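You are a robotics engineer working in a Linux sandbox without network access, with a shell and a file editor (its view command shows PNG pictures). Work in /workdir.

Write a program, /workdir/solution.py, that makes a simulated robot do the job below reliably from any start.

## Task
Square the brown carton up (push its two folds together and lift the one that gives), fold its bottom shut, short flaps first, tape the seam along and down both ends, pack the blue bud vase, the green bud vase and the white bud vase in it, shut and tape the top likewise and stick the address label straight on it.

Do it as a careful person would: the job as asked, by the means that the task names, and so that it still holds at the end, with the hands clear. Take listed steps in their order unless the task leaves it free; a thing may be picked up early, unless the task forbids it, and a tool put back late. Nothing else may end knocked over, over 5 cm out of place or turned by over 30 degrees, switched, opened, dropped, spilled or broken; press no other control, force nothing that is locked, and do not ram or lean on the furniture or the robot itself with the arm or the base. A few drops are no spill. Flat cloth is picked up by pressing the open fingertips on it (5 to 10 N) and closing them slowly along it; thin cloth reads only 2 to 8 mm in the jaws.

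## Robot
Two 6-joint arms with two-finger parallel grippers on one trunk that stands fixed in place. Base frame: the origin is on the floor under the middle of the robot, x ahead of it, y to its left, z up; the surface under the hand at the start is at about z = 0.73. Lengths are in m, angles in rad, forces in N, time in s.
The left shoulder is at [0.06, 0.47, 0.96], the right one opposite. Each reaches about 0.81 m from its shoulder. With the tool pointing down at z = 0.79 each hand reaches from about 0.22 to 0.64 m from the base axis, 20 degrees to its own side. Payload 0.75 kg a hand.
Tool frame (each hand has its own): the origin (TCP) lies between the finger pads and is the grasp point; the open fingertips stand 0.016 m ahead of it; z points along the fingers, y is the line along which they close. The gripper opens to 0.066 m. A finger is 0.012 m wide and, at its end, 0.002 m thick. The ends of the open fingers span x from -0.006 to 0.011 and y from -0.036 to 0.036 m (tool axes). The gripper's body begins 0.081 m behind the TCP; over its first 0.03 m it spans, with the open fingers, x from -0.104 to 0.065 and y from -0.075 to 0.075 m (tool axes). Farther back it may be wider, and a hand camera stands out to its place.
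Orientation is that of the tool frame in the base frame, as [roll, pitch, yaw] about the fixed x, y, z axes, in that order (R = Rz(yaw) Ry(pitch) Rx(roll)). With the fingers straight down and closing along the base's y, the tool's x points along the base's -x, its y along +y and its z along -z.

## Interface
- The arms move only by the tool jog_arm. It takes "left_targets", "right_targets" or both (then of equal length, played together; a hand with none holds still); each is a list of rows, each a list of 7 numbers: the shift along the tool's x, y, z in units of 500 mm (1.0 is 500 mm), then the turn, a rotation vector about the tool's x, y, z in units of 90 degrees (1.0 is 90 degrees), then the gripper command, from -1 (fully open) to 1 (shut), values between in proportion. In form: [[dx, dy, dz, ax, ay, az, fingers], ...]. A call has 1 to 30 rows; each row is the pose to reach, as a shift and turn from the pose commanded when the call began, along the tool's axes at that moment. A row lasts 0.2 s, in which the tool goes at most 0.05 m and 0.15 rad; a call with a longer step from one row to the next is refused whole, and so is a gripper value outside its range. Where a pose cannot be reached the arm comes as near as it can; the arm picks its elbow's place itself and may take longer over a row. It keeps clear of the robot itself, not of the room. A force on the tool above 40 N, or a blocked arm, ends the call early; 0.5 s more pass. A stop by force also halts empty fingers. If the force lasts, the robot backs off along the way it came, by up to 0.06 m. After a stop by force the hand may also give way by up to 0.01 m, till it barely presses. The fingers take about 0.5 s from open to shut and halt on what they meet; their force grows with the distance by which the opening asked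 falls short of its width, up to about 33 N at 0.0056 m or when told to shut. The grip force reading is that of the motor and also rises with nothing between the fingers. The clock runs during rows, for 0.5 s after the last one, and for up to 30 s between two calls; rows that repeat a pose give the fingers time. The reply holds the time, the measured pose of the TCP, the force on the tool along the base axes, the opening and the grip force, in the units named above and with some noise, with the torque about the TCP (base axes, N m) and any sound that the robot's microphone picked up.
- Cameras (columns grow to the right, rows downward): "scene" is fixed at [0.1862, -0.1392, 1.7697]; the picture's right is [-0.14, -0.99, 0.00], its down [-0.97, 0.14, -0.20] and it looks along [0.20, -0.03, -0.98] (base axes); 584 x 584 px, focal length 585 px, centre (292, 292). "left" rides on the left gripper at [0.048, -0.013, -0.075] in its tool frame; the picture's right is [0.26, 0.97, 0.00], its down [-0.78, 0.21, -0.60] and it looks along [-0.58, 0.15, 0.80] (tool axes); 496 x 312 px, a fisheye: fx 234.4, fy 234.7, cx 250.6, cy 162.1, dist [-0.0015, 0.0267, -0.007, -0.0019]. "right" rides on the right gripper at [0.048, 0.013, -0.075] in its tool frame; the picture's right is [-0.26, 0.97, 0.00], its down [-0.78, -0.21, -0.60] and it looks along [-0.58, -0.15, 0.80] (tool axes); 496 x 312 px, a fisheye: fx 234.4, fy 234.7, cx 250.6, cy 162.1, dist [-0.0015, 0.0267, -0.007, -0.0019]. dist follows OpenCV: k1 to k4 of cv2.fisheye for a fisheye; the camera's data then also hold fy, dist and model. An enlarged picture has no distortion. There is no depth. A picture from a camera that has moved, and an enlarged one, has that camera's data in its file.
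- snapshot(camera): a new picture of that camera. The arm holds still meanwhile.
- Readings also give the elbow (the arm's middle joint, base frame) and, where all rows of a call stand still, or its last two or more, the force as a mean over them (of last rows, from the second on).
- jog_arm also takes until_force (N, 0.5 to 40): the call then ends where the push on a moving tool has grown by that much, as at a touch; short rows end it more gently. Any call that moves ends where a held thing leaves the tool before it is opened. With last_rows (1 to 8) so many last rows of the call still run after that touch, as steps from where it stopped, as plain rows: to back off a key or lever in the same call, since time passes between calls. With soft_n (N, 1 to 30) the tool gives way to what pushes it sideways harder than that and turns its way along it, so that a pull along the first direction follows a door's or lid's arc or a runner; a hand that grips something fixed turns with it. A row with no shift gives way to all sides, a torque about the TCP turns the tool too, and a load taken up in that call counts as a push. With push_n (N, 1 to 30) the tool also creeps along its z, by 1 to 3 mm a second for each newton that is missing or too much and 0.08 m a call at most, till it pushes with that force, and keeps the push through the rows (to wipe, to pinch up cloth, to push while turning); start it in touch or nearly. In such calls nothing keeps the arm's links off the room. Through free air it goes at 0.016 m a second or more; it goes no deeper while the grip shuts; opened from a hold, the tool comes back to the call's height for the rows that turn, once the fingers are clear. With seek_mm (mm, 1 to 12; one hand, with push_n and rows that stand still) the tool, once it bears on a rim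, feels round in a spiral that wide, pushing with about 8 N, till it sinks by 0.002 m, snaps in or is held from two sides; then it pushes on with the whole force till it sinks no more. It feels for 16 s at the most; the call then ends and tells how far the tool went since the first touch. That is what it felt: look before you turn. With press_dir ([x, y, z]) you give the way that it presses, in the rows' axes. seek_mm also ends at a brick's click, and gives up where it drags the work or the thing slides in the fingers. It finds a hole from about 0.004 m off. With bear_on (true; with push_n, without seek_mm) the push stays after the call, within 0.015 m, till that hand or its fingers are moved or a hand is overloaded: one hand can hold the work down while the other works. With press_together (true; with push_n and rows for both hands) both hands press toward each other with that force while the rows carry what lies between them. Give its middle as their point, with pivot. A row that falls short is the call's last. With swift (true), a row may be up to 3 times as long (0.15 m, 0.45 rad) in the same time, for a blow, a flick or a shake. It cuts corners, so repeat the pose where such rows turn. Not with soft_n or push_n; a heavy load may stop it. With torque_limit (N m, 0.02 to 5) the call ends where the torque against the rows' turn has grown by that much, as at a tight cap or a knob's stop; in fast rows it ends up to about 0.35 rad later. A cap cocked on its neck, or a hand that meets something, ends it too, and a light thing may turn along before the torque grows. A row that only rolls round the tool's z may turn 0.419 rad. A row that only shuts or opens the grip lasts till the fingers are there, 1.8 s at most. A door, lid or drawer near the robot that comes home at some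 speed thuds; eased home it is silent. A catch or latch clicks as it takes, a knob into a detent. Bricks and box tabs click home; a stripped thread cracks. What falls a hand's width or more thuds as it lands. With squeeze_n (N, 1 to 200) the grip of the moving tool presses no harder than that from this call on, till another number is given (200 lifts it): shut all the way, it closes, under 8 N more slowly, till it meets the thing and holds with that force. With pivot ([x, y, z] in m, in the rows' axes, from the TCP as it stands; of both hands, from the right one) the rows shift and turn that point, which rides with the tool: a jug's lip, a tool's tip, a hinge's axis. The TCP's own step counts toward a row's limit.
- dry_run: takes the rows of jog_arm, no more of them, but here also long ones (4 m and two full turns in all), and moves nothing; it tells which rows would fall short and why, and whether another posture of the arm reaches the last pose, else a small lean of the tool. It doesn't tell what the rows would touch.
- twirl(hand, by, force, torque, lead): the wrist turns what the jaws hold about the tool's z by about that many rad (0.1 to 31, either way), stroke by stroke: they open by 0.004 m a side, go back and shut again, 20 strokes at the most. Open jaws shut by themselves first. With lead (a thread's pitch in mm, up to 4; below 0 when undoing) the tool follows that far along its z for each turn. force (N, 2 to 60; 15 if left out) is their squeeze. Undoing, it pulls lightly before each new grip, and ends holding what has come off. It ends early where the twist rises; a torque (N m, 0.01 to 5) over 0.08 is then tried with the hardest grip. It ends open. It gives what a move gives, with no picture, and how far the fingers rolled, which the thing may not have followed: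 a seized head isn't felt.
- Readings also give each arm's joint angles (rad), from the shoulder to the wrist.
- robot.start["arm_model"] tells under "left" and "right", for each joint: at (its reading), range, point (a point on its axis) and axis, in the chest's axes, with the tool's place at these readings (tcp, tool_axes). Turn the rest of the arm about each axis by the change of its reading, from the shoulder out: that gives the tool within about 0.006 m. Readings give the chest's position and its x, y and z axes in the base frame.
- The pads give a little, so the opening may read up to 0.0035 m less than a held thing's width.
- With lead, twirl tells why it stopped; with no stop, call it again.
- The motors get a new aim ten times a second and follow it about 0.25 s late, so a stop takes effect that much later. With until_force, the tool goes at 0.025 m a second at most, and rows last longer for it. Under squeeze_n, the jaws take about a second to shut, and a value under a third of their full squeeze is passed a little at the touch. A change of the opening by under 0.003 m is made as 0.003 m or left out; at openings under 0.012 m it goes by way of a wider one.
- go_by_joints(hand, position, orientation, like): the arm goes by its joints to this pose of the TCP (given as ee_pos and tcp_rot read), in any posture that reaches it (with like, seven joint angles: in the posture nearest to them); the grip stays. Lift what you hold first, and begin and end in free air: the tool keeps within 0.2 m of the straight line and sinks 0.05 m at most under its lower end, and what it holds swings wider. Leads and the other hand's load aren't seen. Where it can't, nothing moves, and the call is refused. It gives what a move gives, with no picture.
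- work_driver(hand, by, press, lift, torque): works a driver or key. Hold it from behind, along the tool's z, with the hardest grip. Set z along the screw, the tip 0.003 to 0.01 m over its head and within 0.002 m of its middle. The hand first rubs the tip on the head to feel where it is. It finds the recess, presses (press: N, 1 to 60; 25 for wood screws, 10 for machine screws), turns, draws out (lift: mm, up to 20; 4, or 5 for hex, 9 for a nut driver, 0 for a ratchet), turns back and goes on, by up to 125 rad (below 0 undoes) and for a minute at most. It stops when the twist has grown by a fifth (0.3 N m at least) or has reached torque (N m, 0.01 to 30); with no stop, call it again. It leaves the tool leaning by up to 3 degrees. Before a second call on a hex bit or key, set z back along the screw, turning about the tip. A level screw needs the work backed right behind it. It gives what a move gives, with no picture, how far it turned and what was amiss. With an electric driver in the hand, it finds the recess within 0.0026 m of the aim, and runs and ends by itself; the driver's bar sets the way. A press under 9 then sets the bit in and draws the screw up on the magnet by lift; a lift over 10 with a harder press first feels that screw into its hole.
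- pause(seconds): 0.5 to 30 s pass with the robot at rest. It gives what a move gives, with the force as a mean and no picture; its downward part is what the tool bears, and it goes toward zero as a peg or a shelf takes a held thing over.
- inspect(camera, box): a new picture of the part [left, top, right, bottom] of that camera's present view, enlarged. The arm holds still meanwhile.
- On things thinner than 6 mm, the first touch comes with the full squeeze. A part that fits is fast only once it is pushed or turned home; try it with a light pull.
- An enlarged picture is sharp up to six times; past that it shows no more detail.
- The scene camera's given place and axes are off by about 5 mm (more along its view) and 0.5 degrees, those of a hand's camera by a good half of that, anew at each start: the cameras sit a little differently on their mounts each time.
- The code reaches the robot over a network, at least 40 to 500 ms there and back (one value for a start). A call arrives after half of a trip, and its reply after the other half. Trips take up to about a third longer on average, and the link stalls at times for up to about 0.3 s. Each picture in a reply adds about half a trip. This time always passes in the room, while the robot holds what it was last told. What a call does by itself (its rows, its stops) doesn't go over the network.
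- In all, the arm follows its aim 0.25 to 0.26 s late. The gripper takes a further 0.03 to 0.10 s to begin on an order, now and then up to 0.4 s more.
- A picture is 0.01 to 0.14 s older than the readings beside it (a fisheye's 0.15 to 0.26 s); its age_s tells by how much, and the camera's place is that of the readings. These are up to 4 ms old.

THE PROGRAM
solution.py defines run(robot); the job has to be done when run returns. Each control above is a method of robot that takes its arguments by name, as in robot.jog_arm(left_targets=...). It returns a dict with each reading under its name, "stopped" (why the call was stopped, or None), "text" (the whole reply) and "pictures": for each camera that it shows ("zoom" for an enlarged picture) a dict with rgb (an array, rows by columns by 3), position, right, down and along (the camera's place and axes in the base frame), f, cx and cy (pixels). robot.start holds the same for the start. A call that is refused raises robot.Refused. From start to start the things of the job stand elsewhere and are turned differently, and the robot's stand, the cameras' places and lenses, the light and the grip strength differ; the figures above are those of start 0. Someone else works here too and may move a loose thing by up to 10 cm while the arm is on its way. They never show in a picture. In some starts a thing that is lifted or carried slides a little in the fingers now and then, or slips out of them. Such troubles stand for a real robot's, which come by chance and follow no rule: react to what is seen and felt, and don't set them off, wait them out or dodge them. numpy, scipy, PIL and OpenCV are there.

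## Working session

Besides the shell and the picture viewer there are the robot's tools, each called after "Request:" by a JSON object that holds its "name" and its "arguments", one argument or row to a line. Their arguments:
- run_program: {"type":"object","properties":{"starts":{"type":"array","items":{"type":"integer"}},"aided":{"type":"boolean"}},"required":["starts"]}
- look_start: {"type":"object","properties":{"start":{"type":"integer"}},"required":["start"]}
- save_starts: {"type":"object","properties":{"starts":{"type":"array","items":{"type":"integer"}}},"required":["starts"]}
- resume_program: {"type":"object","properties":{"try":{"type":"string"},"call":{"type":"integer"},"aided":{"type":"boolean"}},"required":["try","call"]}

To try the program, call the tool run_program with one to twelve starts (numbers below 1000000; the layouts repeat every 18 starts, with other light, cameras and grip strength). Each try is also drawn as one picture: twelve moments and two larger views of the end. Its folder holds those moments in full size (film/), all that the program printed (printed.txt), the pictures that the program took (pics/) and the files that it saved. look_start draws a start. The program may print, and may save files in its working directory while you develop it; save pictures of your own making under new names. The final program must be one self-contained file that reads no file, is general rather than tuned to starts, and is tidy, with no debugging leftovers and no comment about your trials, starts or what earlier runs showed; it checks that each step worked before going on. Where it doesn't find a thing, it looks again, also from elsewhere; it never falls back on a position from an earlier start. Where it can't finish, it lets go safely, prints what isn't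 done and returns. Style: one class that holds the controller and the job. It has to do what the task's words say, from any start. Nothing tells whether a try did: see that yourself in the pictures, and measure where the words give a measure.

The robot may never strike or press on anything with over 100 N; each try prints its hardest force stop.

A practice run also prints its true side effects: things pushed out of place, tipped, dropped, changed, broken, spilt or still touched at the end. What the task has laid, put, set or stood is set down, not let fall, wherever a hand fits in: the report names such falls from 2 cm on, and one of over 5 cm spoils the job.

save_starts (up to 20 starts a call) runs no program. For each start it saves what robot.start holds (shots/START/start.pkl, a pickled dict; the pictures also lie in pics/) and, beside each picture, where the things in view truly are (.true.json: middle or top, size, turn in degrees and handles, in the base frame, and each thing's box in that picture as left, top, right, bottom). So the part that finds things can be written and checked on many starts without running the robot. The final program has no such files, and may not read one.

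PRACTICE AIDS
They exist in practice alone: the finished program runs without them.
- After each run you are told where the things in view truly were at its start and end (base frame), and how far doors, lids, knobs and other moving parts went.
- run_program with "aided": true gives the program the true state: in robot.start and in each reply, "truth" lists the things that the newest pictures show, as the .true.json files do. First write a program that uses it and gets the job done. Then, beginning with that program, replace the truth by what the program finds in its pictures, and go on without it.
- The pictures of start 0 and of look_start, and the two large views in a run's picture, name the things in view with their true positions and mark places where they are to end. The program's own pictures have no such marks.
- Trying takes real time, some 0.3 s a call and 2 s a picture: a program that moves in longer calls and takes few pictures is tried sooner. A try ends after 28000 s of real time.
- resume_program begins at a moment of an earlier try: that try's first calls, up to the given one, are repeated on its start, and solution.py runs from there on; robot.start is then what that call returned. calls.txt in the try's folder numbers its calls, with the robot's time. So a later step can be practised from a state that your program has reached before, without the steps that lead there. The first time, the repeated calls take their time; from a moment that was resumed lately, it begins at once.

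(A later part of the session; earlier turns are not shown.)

```bash
cd /workdir; ls; ls src src/x 2>/dev/null | head -80; wc -l src/*.py; ls runs | tail -5; ls runs/083_start3 runs/083_start3/pics | tail -30
```

```text
__pycache__
dev
pics
runs
shots
solution.py
src
start0
view
src:
1_base.py
2_models.py
3_vision.py
4_calibration.py
5_moves.py
6_control.py
7_find.py
8_stages.py
dev.py
lib.py
mk.sh
sites.pkl
t1.py
t10.py
t11.py
t12.py
t13.py
t14.py
t15.py
t16.py
t2.py
t3.py
t4.py
t5.py
t6.py
t7.py
t8.py
t9.py
t_util.py
x

src/x:
flaps.py
open.py
pack.py
square.py
survey.py
tape.py
   268 src/1_base.py
   121 src/2_models.py
   190 src/3_vision.py
    45 src/4_calibration.py
   290 src/5_moves.py
   250 src/6_control.py
   144 src/7_find.py
   428 src/8_stages.py
   114 src/dev.py
  1736 src/lib.py
     9 src/t1.py
     6 src/t10.py
    14 src/t11.py
    11 src/t12.py
    20 src/t13.py
    31 src/t14.py
    13 src/t15.py
    23 src/t16.py
    14 src/t2.py
    15 src/t3.py
    15 src/t4.py
    19 src/t5.py
    13 src/t6.py
     5 src/t7.py
    29 src/t8.py
     7 src/t9.py
    28 src/t_util.py
  3858 total
079_start3
080_start3
081_start3
082_start3
083_start3
389_right.json
389_right.png
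397_zoom.json
397_zoom.png
404_zoom.json
404_zoom.png
407_zoom.json
407_zoom.png
411_zoom.json
411_zoom.png
415_left.json
415_left.png
420_right.json
420_right.png
429_zoom.json
429_zoom.png
433_zoom.json
433_zoom.png
439_zoom.json
439_zoom.png
443_left.json
443_left.png
448_right.json
448_right.png
452_zoom.json
452_zoom.png
455_left.json
455_left.png
461_right.json
461_right.png
```

```bash
cd /workdir/src; cat 8_stages.py
```

```text
    # ------------------------------------------------------------ squaring the carton

    def survey(self):
        self.flat = self.measure_flat(6)
        self.find_vases(COLOURS)
        self.find_label()
        self.park('left')
        self.find_gun()
        self.note_carton(flat_shape(self.flat), self.flat)
        self.blocks.pop('unknown', None)
        self.edge = min(np.vstack(flat_shape(self.flat) + board_shape(self.board))[:, 0].min(), 0.295)

    def make_room(self):
        """Where the vases crowd the carton, slides their board a little to the left."""
        sides = [(toward(self.board[2] + k * np.pi / 2), BOARD_HALF[k % 2]) for k in range(4)]
        way, half = max(sides, key=lambda side: side[0][1])
        stand = self.obstacles(('carton', 'board', *COLOURS))
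        slid = [(shifted(T, way * BOARD_SLIDE), size) for name in ('board', *COLOURS) for T, size in self.blocks[name]]
        margin = plan_squaring(self.flat, self.obstacles(['carton']))[1]
        if margin > 0.018 or spare(board_shape(self.board)[0] + way * BOARD_SLIDE, stand) < 0.005:
            return
        if plan_squaring(self.flat, stand + slid)[1] < margin + 0.003:
            return

        def pusher(travel, height):
            return tip_at([*self.board[:2], TABLE + height] + way * (travel - half), tool(bearing(way), 58), -0.001)

        self.reach('right', [pusher(-0.02, 0.08), pusher(BOARD_SLIDE, 0)], WIDE)
        self.settle(0.015, right=pusher(-0.015, 0.03))
        self.settle(0.01, right=pusher(-0.01, 0.009))
        self.glide(0.005, right=[pusher(0, 0.009), (pusher(BOARD_SLIDE, 0.009), 2 * way)])
        self.glide(0.01, right=[pusher(BOARD_SLIDE - 0.01, 0.012), pusher(0, 0.1)])
        self.park('right')
        self.find_vases(COLOURS)
        self.park('left')

    def flat_is_at(self, place):
        view = self.true(self.zoom([*place[:2], TABLE], 0.24))
        now, share, _ = refine(view, 'brown', flat_shape, place, [0.02, 0.02, 0.1], (0.02, 0.01, 0.004))
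        return share > 0.5 and norm(now[:2] - place[:2]) < 0.005 and abs(now[2] - place[2]) < 2 * DEG

    def drag_flat(self):
        """Slides the flat carton to where both hands have room to square it."""
        for _ in range(4):
            blocks = self.obstacles(['carton'])
            site, margin = plan_squaring(self.flat, blocks)
            if min(squaring_margins(self.flat, self.flat, blocks)) > min(margin - 0.004, 0.02):
                return
            self.reach('right', [dragging(self.flat, 0.07), dragging(site, 0)], WIDE)
            self.settle(0.015, right=dragging(self.flat, 0.035))
            if self.flat_is_at(self.flat):
                self.settle(0.01, right=dragging(self.flat, 0.02))
                self.glide(0.004, right=[dragging(self.flat, 0.0095), (dragging(self.flat, 0.0095), -6 * Z)])
                self.glide(0.008, right=[(dragging(p, 0.0095), -6 * Z) for p in np.linspace(self.flat, site, 12)])
                self.glide(0.01, right=[dragging(site, 0.0095), dragging(site, 0.06)])
            self.blocks['carton'] += carton_blocks(flat_shape(site), level(*site[:2], TABLE, site[2]))
            self.flat = self.measure_flat(3)
            self.note_carton(flat_shape(self.flat), self.flat)
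        raise Trouble('the flat carton could not be brought within reach')

    def open_carton(self):
        """Pushes the two folds together, lifts the right one and bends the carton past square, since it springs back."""
        G, blocks = floor_frame(self.flat), self.obstacles(['carton'])
        roll = max((-90, 90), key=lambda each: backstop_leeway(G, each, blocks))
        left, right = G, G

        def hands(stop, lift):
            return dict(left=left @ backstop(roll, *stop), right=right @ lifter(*lift))

        def arc(*span):
            return dict(left=carry(left, [holding(roll, a) for a in np.linspace(*span)]),
                        right=carry(right, [(raising(a), raising_push(a)) for a in np.linspace(*span)]))

        def tips():
            return tip_of(self.at('left'), 0.002), tip_of(self.at('right'), 0.002, -WIDE / 2)

        self.reach('left', [G @ backstop(roll, -0.112, 0.1), G @ backstop(roll, -0.1, 0)], 0)
        self.reach('right', [G @ T for T in [lifter(0.242, 0.1)] + OPENING_POSES], WIDE)
        self.settle(0.015, **hands((-0.112, 0.04), (0.242, 0.04)))
        if not self.flat_is_at(self.flat):
            raise Trouble('the flat carton has been moved')
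        self.settle(0.015, **hands((-0.112, 0.015), (0.242, 0.015)))
        self.glide(0.005, **hands((-0.112, -0.004), (0.242, -0.004)))
        left, right = (level(*G[:2, 3], tip[2], self.flat[2]) for tip in tips())
        self.settle(0.01, **hands((-0.115, 0.03), (0.255, 0.03)))
        self.settle(0.005, **hands((-0.113, 0.015), (0.25, 0.02)))
        self.settle(0.004, **hands((-0.109, 0.0035), (0.24, 0.0105)))
        self.glide(0.004, **hands((-0.1015, 0.002), (0.2285, 0.0095)))
        self.note('touch', apply(inverse(left), tips()[0]), apply(inverse(right), tips()[1]))
        self.glide(0.004, **arc(2, 2, 1))
        self.glide(0.006, **arc(4, 36, 9))
        self.note('36', apply(inverse(left), tips()[0]), apply(inverse(right), tips()[1]), norm(np.subtract(*tips())))
        if abs(norm(np.subtract(*tips())) - 0.315) > 0.009:
            self.glide(0.006, **arc(32, 2, 6))
            self.glide(0.01, **hands((-0.112, 0.004), (0.242, 0.01)))
            self.glide(**hands((-0.112, 0.1), (0.242, 0.1)))
            raise Trouble('the fold did not give')
        self.glide(0.01, **arc(42, 90, 11))
        self.glide(right=carry(right, [(T, raising_push(90)) for T in (raising(90, 87), bending(90))]))
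        self.glide(0.02, left=[left @ backstop(roll, *spot) for spot in ((-0.113, 0.035, 46), (-0.13, 0.11, 50), (-0.26, 0.17))])
        self.glide(0.01, right=carry(right, [(bending(a), raising_push(a)) for a in range(95, 136, 5)]))
        self.wait(25)
        self.glide(0.01, right=[(right @ bending(a), -Z * (a - 85) / 6) for a in range(130, 89, -5)] + [right @ bending(90, 0.05)])
        guess = np.array([*G[:2, 3], self.flat[2], np.pi / 2])
        self.note_carton(tube_shape(guess), guess)
        self.park('left')
        self.tube = self.find_tube(guess)

    def stand_carton(self, site):
        """Takes the lying carton by its upper bottom flap and stands it on its top flaps."""
        hinge = apply(lying(*self.tube), [HALF_W * np.cos(self.tube[3]), HALF_W * np.sin(self.tube[3]) + CARD / 2, LONG_H])
        heading, turned = self.tube[2] + np.pi / 2, site[2] - np.pi / 2
        back, end = 0.05 * toward(heading), apply(standing(site, False), [0, -HALF_W - CARD / 2, LONG_H - 0.0005])
        way = [pinching([*hinge[:2], 0.965], heading, 70), pinching([*end[:2], 0.965], turned, 97), pinching(end, turned, 95)]
        self.reach('right', [pinching(hinge - back + 0.06 * Z, heading, 30), pinching(hinge, heading, 30)] + way, WIDE)
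        self.settle(right=pinching(hinge - back - 0.008 * Z, heading, 30))
        self.glide(0.012, right=[pinching(hinge - 0.008 * Z, heading, 30), pinching(hinge, heading, 30)])
        self.fingers('right', 0)
        self.note('pinch', self.opening['right'])
        self.glide(0.02, right=way)
        self.fingers('right', 0.033)
        self.glide(right=pinching(end + 0.09 * Z, turned, 85))
        self.note_box(site, 0, 0)

    # ------------------------------------------------------------ shutting the flaps

    def bring(self, waypoints, opening=0):
        """Brings both hands to the start of their ways in the carton's frame, coming from above. Gives that frame."""
        frame = standing(self.box, self.upright)
        for side, way in waypoints.items():
            self.reach(side, carry(frame, [raised(way[0], 0.06)] + way), opening)
        self.settle(0.02, **{side: carry(frame, [raised(way[0], 0.03)]) for side, way in waypoints.items()})
        frame = self.follow_box()
        self.settle(0.01, **{side: carry(frame, [split(way[0])[0]]) for side, way in waypoints.items()})
        return frame

    def both(self, frame, step, waypoint, *spans):
        """Glides both hands through a waypoint function's values for each of the arguments in spans."""
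        self.glide(step, **{side: carry(frame, [waypoint(side, *np.atleast_1d(each)) for each in spans]) for side in SIDES})

    def lift_off(self, *sides, height=0.07):
        self.glide(**{side: shifted(self.goal(side), height * Z) for side in sides or SIDES})

    def spread_flaps(self):
        """Bends the long flaps outward, since the short ones cannot pass them where they lean in."""
        leans = {'left': self.box[4 + BACK] / DEG, 'right': self.box[4 + FRONT] / DEG}
        frame = self.bring({side: [spreading(side, leans[side] + 18), spreading(side, -28)] for side in SIDES}, STRADDLE)
        self.glide(0.006, **{side: carry(frame, [spreading(side, leans[side])]) for side in SIDES})
        self.both(frame, 0.006, spreading, -14, -28); self.rep('spread'); self.see('spread')
        self.wait(6)
        self.both(frame, 0.008, spreading, -14, 9)
        self.lift_off()
        self.note_box(self.box, 0, -7)

    def tuck(self, frame, flap):
        """Bends a short flap far down with one finger; the other one, outside the wall, keeps the carton from sliding."""
        self.glide(grips={'right': 0.052}, right=carry(frame, [tucking(flap, 0.07, -0.055, 0, 0.052)]))
        self.settle(0.01, right=carry(frame, [tucking(flap, 0.067, -0.035, 0, 0.052)])); self.see('over')
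        self.glide(0.006, right=carry(frame, [tucking(flap, 0.066, 0, 3, 0.052), tucking(flap, 0.066, 0.008, 5, 0.052)]))
        self.glide(0.005, {'right': 0.04}, right=carry(frame, [tucking(flap, 0.066, 0.033, 7, 0.04)])); self.rep('tuck'); self.see('tuck')
        self.wait(20)
        self.glide(0.006, {'right': 0.06}, right=carry(frame, [tucking(flap, 0.054, 0.012, 2, 0.06)]))
        self.glide(0.015, right=carry(frame, [tucking(flap, 0.054, -0.055, 0, 0.06)]))

    def fold_short_flaps(self):
        """Folds both short flaps in together, then bends each far down, so that it springs back only to level."""
        frame = self.bring({side: WORK_POSES[side][side == 'left'] for side in SIDES})
        self.both(frame, 0.008, folding_short, *np.linspace(0, 103, 12)); self.rep('short'); self.see('short')
        self.wait(4)
        self.glide(0.01, right=carry(frame, [folding_short('right', a)[0] for a in (85, 70, 55, 40)]))
        self.tuck(frame, FAR)
        self.glide(0.01, left=carry(frame, [folding_short('left', a)[0] for a in (85, 70, 55, 40)]))
        self.glide(left=shifted(self.goal('left'), frame[:3, :3] @ [0.1, -0.03, 0.05])); self.see('released')
        self.tuck(self.follow_box([70, self.box[4 + FRONT] / DEG, 86, self.box[4 + BACK] / DEG]), NEAR)
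        self.lift_off('right')
        self.note_box(self.box, 88, -5)

    def fold_long_flaps(self):
        """Folds both long flaps in together and leaves the left hand holding them down."""
        start = min(self.box[4 + FRONT], self.box[4 + BACK], 0) / DEG
        frame = self.bring({side: [folding_long(side, start, 0.015), folding_long(side, 90)] for side in SIDES})
        self.both(frame, 0.008, folding_long, *np.linspace(start, 90, 11)); self.rep('long'); self.see('long')
        self.wait(6)
        self.glide(left=carry(frame, [holding_down(0, 0, 8), holding_down(0, -10, 8)]))
        self.glide(0.004, {'left': TWO_TIPS}, left=carry(frame, [holding_down(TWO_TIPS, -10, 8)]))
        self.glide(left=carry(frame, [holding_down(TWO_TIPS, 0, 10)])); self.rep('two'); self.see('two')
        self.glide(left=carry(frame, [holding_down(TWO_TIPS, 0, 18)]), right=carry(frame, [folding_long('right', 90)[0]]))
        self.glide(right=shifted(self.goal('right'), frame[:3, :3] @ [0, 0.05, 0.07])); self.rep('held'); self.see('held')
        self.note_box(self.box, 90, 90)

    # ------------------------------------------------------------ taping

    def hold_gun(self, grasp):
        self.grasp, within = grasp, inverse(grasp)
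        self.load['right'], self.carried['right'] = (0.4, apply(within, [-0.11, 0.04, 0])), apply(within, GUN_POINTS)

    def gun_way(self, place, grasp):
        """Postures from above the lying gun down to its handle. The hand may come a little askew, for its wrist's sake."""
        ways = []
        for skew in np.array([0, 4, -4, 8, -8]) * DEG:
            T = level(*place[:2], GUN_Z, place[2]) @ grasp
            T[:3, :3] = spin(2, skew) @ T[:3, :3]
            qs = easiest('right', [raised(T, height) for height in (0.12, 0.08, 0.04, 0)])
            ways += [] if qs is None else [(min(ease(qs), 0.1) - 0.2 * abs(skew), qs)]
        if not ways:
            raise Trouble('the tape gun is out of reach')
        return max(ways, key=lambda way: way[0])[1]

    def take_gun(self):
        qs = self.gun_way(self.gun, GUN_GRASP)
        high, _, near, down = forward('right', qs)
        self.travel('right', qs[0], 0.053); self.note('gun q', qs[0], qs[-1])
        self.settle(0.02, right=near)
        self.settle(0.01, right=down)
        self.fingers('right', 0)
        self.note('handle', self.opening['right'])
        self.hold_gun(GUN_GRASP)
        del self.blocks['gun']
        self.glide(0.012, right=high)
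        self.measure_grasp()

    def put_gun(self):
        qs = self.gun_way(self.gun, self.grasp)
        high, _, near, down = forward('right', qs)
        self.travel('right', qs[0])
        self.settle(0.02, right=near)
        self.glide(0.005, right=down)
        self.load['right'], self.carried['right'] = NO_LOAD, np.zeros((0, 3))
        self.glide(right=down)
        self.fingers('right', 0.053)
        self.glide(right=high)
        self.blocks['gun'] = gun_blocks(self.gun)

    def measure_grasp(self):
        """Finds with the hand's camera how the gun sits in the fingers."""
        view, hand, within = self.true(self.snapshot('right')), self.at('right'), inverse(self.grasp)
        slip, share, _ = refine(view, 'red', lambda p: placed(hand @ twist(p) @ within, GUN_RED), np.zeros(6),
                                [0.01, 0.002, 0.01, 0.02, 0.2, 0.02], (0.02, 0.012, 0.006, 0.003))
        self.note('slip', slip[:3] * 1000, slip[3:] / DEG, share)
        if share < 0.5 or not 0.017 < self.opening['right'] < 0.028:
            raise Trouble('the tape gun is not in the fingers as it should be')
        self.hold_gun(self.grasp @ inverse(twist(slip)))

    def run_gun(self, step, *spots):
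        """Leads the roller through spots: x, height and the handle's angle, then the push along the seam and down."""
        frame, self.heard = standing(self.box, self.upright), []
        waypoints = [(gun_at(*spot[:3]) @ self.grasp, np.array([spot[3], 0, -spot[4]]) if spot[3:] else NO_PUSH) for spot in spots]
        self.glide(step, right=carry(frame, waypoints))
        self.note('gun', np.array(spots[-1]), (inverse(frame) @ self.at('right') @ inverse(self.grasp))[:3, 3] - LONG_H * Z, self.heard)
        return ' '.join(self.heard)

    def start_tape(self):
        """Presses the tape's end on the far wall, till the roll is heard to unwind, and takes the roller over the edge."""
        clear, touch = -ROLLER_OUT - 0.009, -ROLLER_OUT
        self.run_gun(0.02, (clear - 0.015, 0, 108), (clear - 0.005, -0.03, 108))
        for height, force in ((-0.029, 6), (-0.025, 7), (-0.021, 9)):
            if 'rip' in self.run_gun(0.005, (clear, height, 108), (touch, height, 108), (touch, height, 108, force, 3)):
                break
        else:
            raise Trouble('the tape did not stick to the wall')
        self.run_gun(0.005, (clear, height, 108), (clear, -0.008, 108), (touch, -0.008, 108), (touch, -0.008, 108, 6, 3))
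        self.run_gun(0.005, (clear, -0.008, 108))
        self.run_gun(0.008, (clear, ROLLER_UP + 0.011, 100), (-0.09, ROLLER_UP + 0.011, 88), (-0.09, ROLLER_UP + 0.003, 85))

    def roll_tape(self, height, stretch):
        """Rolls lightly along the top and presses at each place, which also tells how high the top is. Gives that height."""
        for x, degrees in stretch:
            if 'snap' in self.run_gun(0.008, (x, height, degrees, 2, 3), (x, height, degrees, 0, 6)):
                raise Trouble('the tape has torn')
            roller = inverse(standing(self.box, self.upright)) @ self.at('right') @ inverse(self.grasp)
            height = np.clip(roller[2, 3] - LONG_H + 0.0005, ROLLER_UP - 0.009, ROLLER_UP + 0.009)
            self.run_gun(0.008, (x, height, degrees, 2, 3))
        return height

    def end_tape(self, height):
        """Takes the roller over the near edge, rolls the tape down the wall and tears it off."""
        clear, touch = ROLLER_OUT + 0.008, ROLLER_OUT
        self.run_gun(0.006, (0.095, height, 55, 2, 3), (0.1, height + 0.008, 50), (clear, height + 0.002, 40), (clear, -0.011, 32))
        for force in (8, 11, 14):
            if 'rip' in self.run_gun(0.006, (touch, -0.011, 32), (touch, -0.011, 32, -force, 3)):
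                break
        self.run_gun(0.005, (touch, -0.034, 30, -force, 5), (touch, -0.034, 30, -force - 2, 4)); self.see('down'); self.grasp_from_truth()
        self.run_gun(0.012, (clear, -0.036, 30), (0.19, 0.0365, 45))

    def tape_is_on(self):
        """Looks at the seam and at both end walls, to see whether the tape stands out from the card all along them."""
        frame = standing(self.box, self.upright)

        def taped(view, spots):
            view = self.true(view)[0]
            middle, *sides = (np.log(colours_at(view, apply(frame, spots + y * Y))) for y in (0.012, -0.04, 0.04))
            return np.mean(np.minimum(*(norm(middle - side) for side in sides)) > 0.1) > 0.85

        self.park()
        found = [taped(self.zoom(frame[:3, 3], 0.16), grid(np.linspace(-0.092, 0.092, 30), [0], [LONG_H]))]
        for side in SIDES:
            leg = grid([-SIGN[side] * (HALF_L + CARD)], [0], LONG_H - np.linspace(0.008, 0.03, 8))
            views = self.tour(side, apply(frame, leg[4]), 0.2, 2, (55, 70, 85, 100), -SIGN[side] * frame[:3, 0])
            found.append(any(taped(view, leg) for view in views))
            self.park(side)
        self.note('tape', found)
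        return all(found)

    def tape_seam(self):
        """Runs the gun up the far wall, along the seam and down the near wall, while the left hand holds the carton."""
        frame = standing(self.box, self.upright)
        self.reach('right', [frame @ T @ self.grasp for T in TAPE_WAY])
        self.measure_grasp(); self.see('gun', half=0.3); self.grasp_from_truth()
        self.start_tape(); self.measure_grasp()
        height = self.roll_tape(ROLLER_UP - 0.001, [(-0.09, 85), (-0.05, 85), (-0.01, 85)]); self.measure_grasp(); self.see('half'); self.grasp_from_truth()
        self.glide(left=carry(frame, [holding_down(TWO_TIPS, 0, 0, gap=0.02)]))
        self.glide(0.01, {'left': 0.02}, left=carry(frame, [holding_down(0.02, 0, 0, -0.057, 0.02)]))
        self.glide(0.008, left=carry(frame, [holding_down(0.02, 0, force, -0.057) for force in (0, 14)])); self.rep('aside')
        height = self.roll_tape(height, [(0.022, 82), (0.054, 70), (0.083, 59)]); self.measure_grasp(); self.see('along'); self.grasp_from_truth()
        self.end_tape(height)
        self.glide(left=carry(frame, [holding_down(0.02, 0, 0, -0.057, 0.02), holding_down(0.02, 0, 0, -0.15, 0.08)]))
        self.glide(right=carry(frame, [gun_at(0.12, 0.06, 70, 0.03) @ self.grasp])); self.measure_grasp(); self.see('taped')

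    # ------------------------------------------------------------ moving the standing carton

    def clamp(self, y, z, site):
        """Clamps the carton by its end walls and slides it to a site. Gives its frame there."""
        frame = self.bring({side: [clamping(side, y, z, 0.014), clamping(side, y, z)] for side in SIDES})
        self.both(frame, 0.004, clamping, (y, z), (y, z, 0, CLAMP))
        frames = [standing(place, self.upright) for place in np.linspace(self.box[:3], site, 6)]
        self.glide(0.008, **{side: [carry(each, [clamping(side, y, z, 0, CLAMP)])[0] for each in frames] for side in SIDES})
        self.box[:3] = site
        self.note_carton(box_shape(self.box, self.upright), self.box)
        return frames[-1]

    def shove(self):
        """Brings the carton back to its site where it has strayed from it."""
        if norm(self.box[:2] - self.site[:2]) > 0.012 or abs(self.box[2] - self.site[2]) > 5 * DEG:
            z = 0.005 if self.upright else -0.041
            self.both(self.clamp(0, z, self.site), 0.012, clamping, (0, z), (0, z, 0.02), (0, z + 0.1, 0.025))
            self.find_box()

    def turn_over(self):
        """Lifts the carton by two spots under its centre of weight, so that it swings round between the fingertips."""
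        frame = self.clamp(-0.005, -0.041, self.site)
        self.both(frame, 0.004, clamping, (0.01, -0.026, 0, CLAMP), (0, 0.014, 0, CLAMP))
        self.wait(2); self.see('hanging')
        self.both(frame, 0.005, clamping, (-0.015, 0.001, 0, CLAMP), (0.006, -0.024, 0, CLAMP))
        self.both(frame, 0.008, clamping, (0.006, -0.024), (0.006, -0.024, 0.02), (0.01, 0.06, 0.025))
        self.upright = True
        self.note_box(self.site, 0, 0)

    # ------------------------------------------------------------ packing

    def look_at_vase(self, side, colour):
        """Measures a vase with the camera of the hand that is about to take it."""
        view = self.true(self.snapshot(side))
        foot, score = seek_vase(view, colour, self.vases[colour], 0.02, self.ground, 0.002)
        foot, share, _ = refine(view, colour, vase_shape, foot, [0.01, 0.01, 0.001], (0.005, 0.003))
        self.note('vase', colour, (foot - self.vases[colour]) * 1000, score, share)
        if score < 0.35 or share < 0.25:
            raise Trouble(f'the {colour} vase has been moved')
        self.note_vase(colour, foot)

    def take_vase(self, side, colour, heading, pitch):
        def hand(height):
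            return raised(vase_frame(self.vases[colour], heading) @ on_neck(pitch), height)

        self.reach(side, [hand(0.06), hand(0)], NECK_OPENING)
        self.look_at_vase(side, colour)
        self.settle(0.012, **{side: hand(0.027)})
        self.look_at_vase(side, colour)
        self.settle(0.006, **{side: [hand(0.018), hand(0)]})
        self.fingers(side, 0, 20); self.snapshot(side)
        self.note('neck', self.opening[side])
        within = inverse(on_neck(pitch))
        self.load[side], self.carried[side] = (0.1, apply(within, 0.03 * Z)), apply(within, VASE_POINTS)
        del self.blocks[colour]
        self.glide(0.01, **{side: hand(0.035)})
        self.check_vase(side)

    def check_vase(self, side):
        if not 0.016 < self.opening[side] < 0.026:
            raise Trouble('a vase is not in the fingers')

    def let_go(self, side, opening):
        self.load[side], self.carried[side] = NO_LOAD, np.zeros((0, 3))
        self.glide(**{side: self.goal(side)})
        self.fingers(side, opening)

    def relay(self, colour, pitches):
        """Has the left hand bring a vase within the right one's reach."""
        foot, blocks = self.vases[colour], self.obstacles([colour])
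        (heading, pitch), _ = best_hold('left', foot, (80, 70, 60), blocks)
        spot, margin = plan_relay(foot, pitch, pitches, self.blocks['board'][0], self.edge, blocks)
        self.note('relay', spot, margin)
        if margin < 0:
            raise Trouble(f'there is no room to hand the {colour} vase on')
        self.take_vase('left', colour, heading, pitch)
        down = vase_frame(spot, best_hold('left', spot, (pitch,), blocks)[0][0]) @ on_neck(pitch)
        self.reach('left', [raised(down, 0.035), down])
        self.check_vase('left')
        self.settle(0.01, left=raised(down, 0.012))
        self.glide(0.004, left=raised(down, -0.002))
        self.let_go('left', NECK_OPENING)
        self.lift_off('left')
        self.note_vase(colour, spot)
        self.park('left')

    def pack_vase(self, colour):
        slot = SLOTS[COLOURS.index(colour)]
        (heading, pitch), margin = best_hold('right', self.vases[colour], slot[2], self.obstacles([colour]))
        if margin < 0.01:
            self.relay(colour, slot[2])
            (heading, pitch), _ = best_hold('right', self.vases[colour], slot[2], self.obstacles([colour]))
        self.take_vase('right', colour, heading, pitch)

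        def way(skew):
            return [standing(self.box, True) @ T @ on_neck(pitch) for T in packing_way(slot, skew)]

        skew = max((0, -5, 5, -10, 10), key=lambda each: min(ease(easiest('right', way(each))), 0.15) - 0.002 * abs(each))
        self.reach('right', way(skew))
        self.check_vase('right')
        self.follow_box(); self.snapshot('right')
        self.settle(0.012, right=way(skew)[1:3]); self.snapshot('right')
        self.glide(0.005, right=way(skew)[3:]); self.rep('down'); self.snapshot('right')
        self.let_go('right', 0.036)
        self.glide(0.01, right=[raised(way(skew)[-1], 0.02), shifted(way(skew)[2], -0.01 * standing(self.box, True)[:3, 0] * np.sign(slot[0][0]))])
        self.lift_off('right', height=0.08); self.see('packed', half=0.14); self.vrep()

    def note(self, *what):
        print('  ', *what)
```

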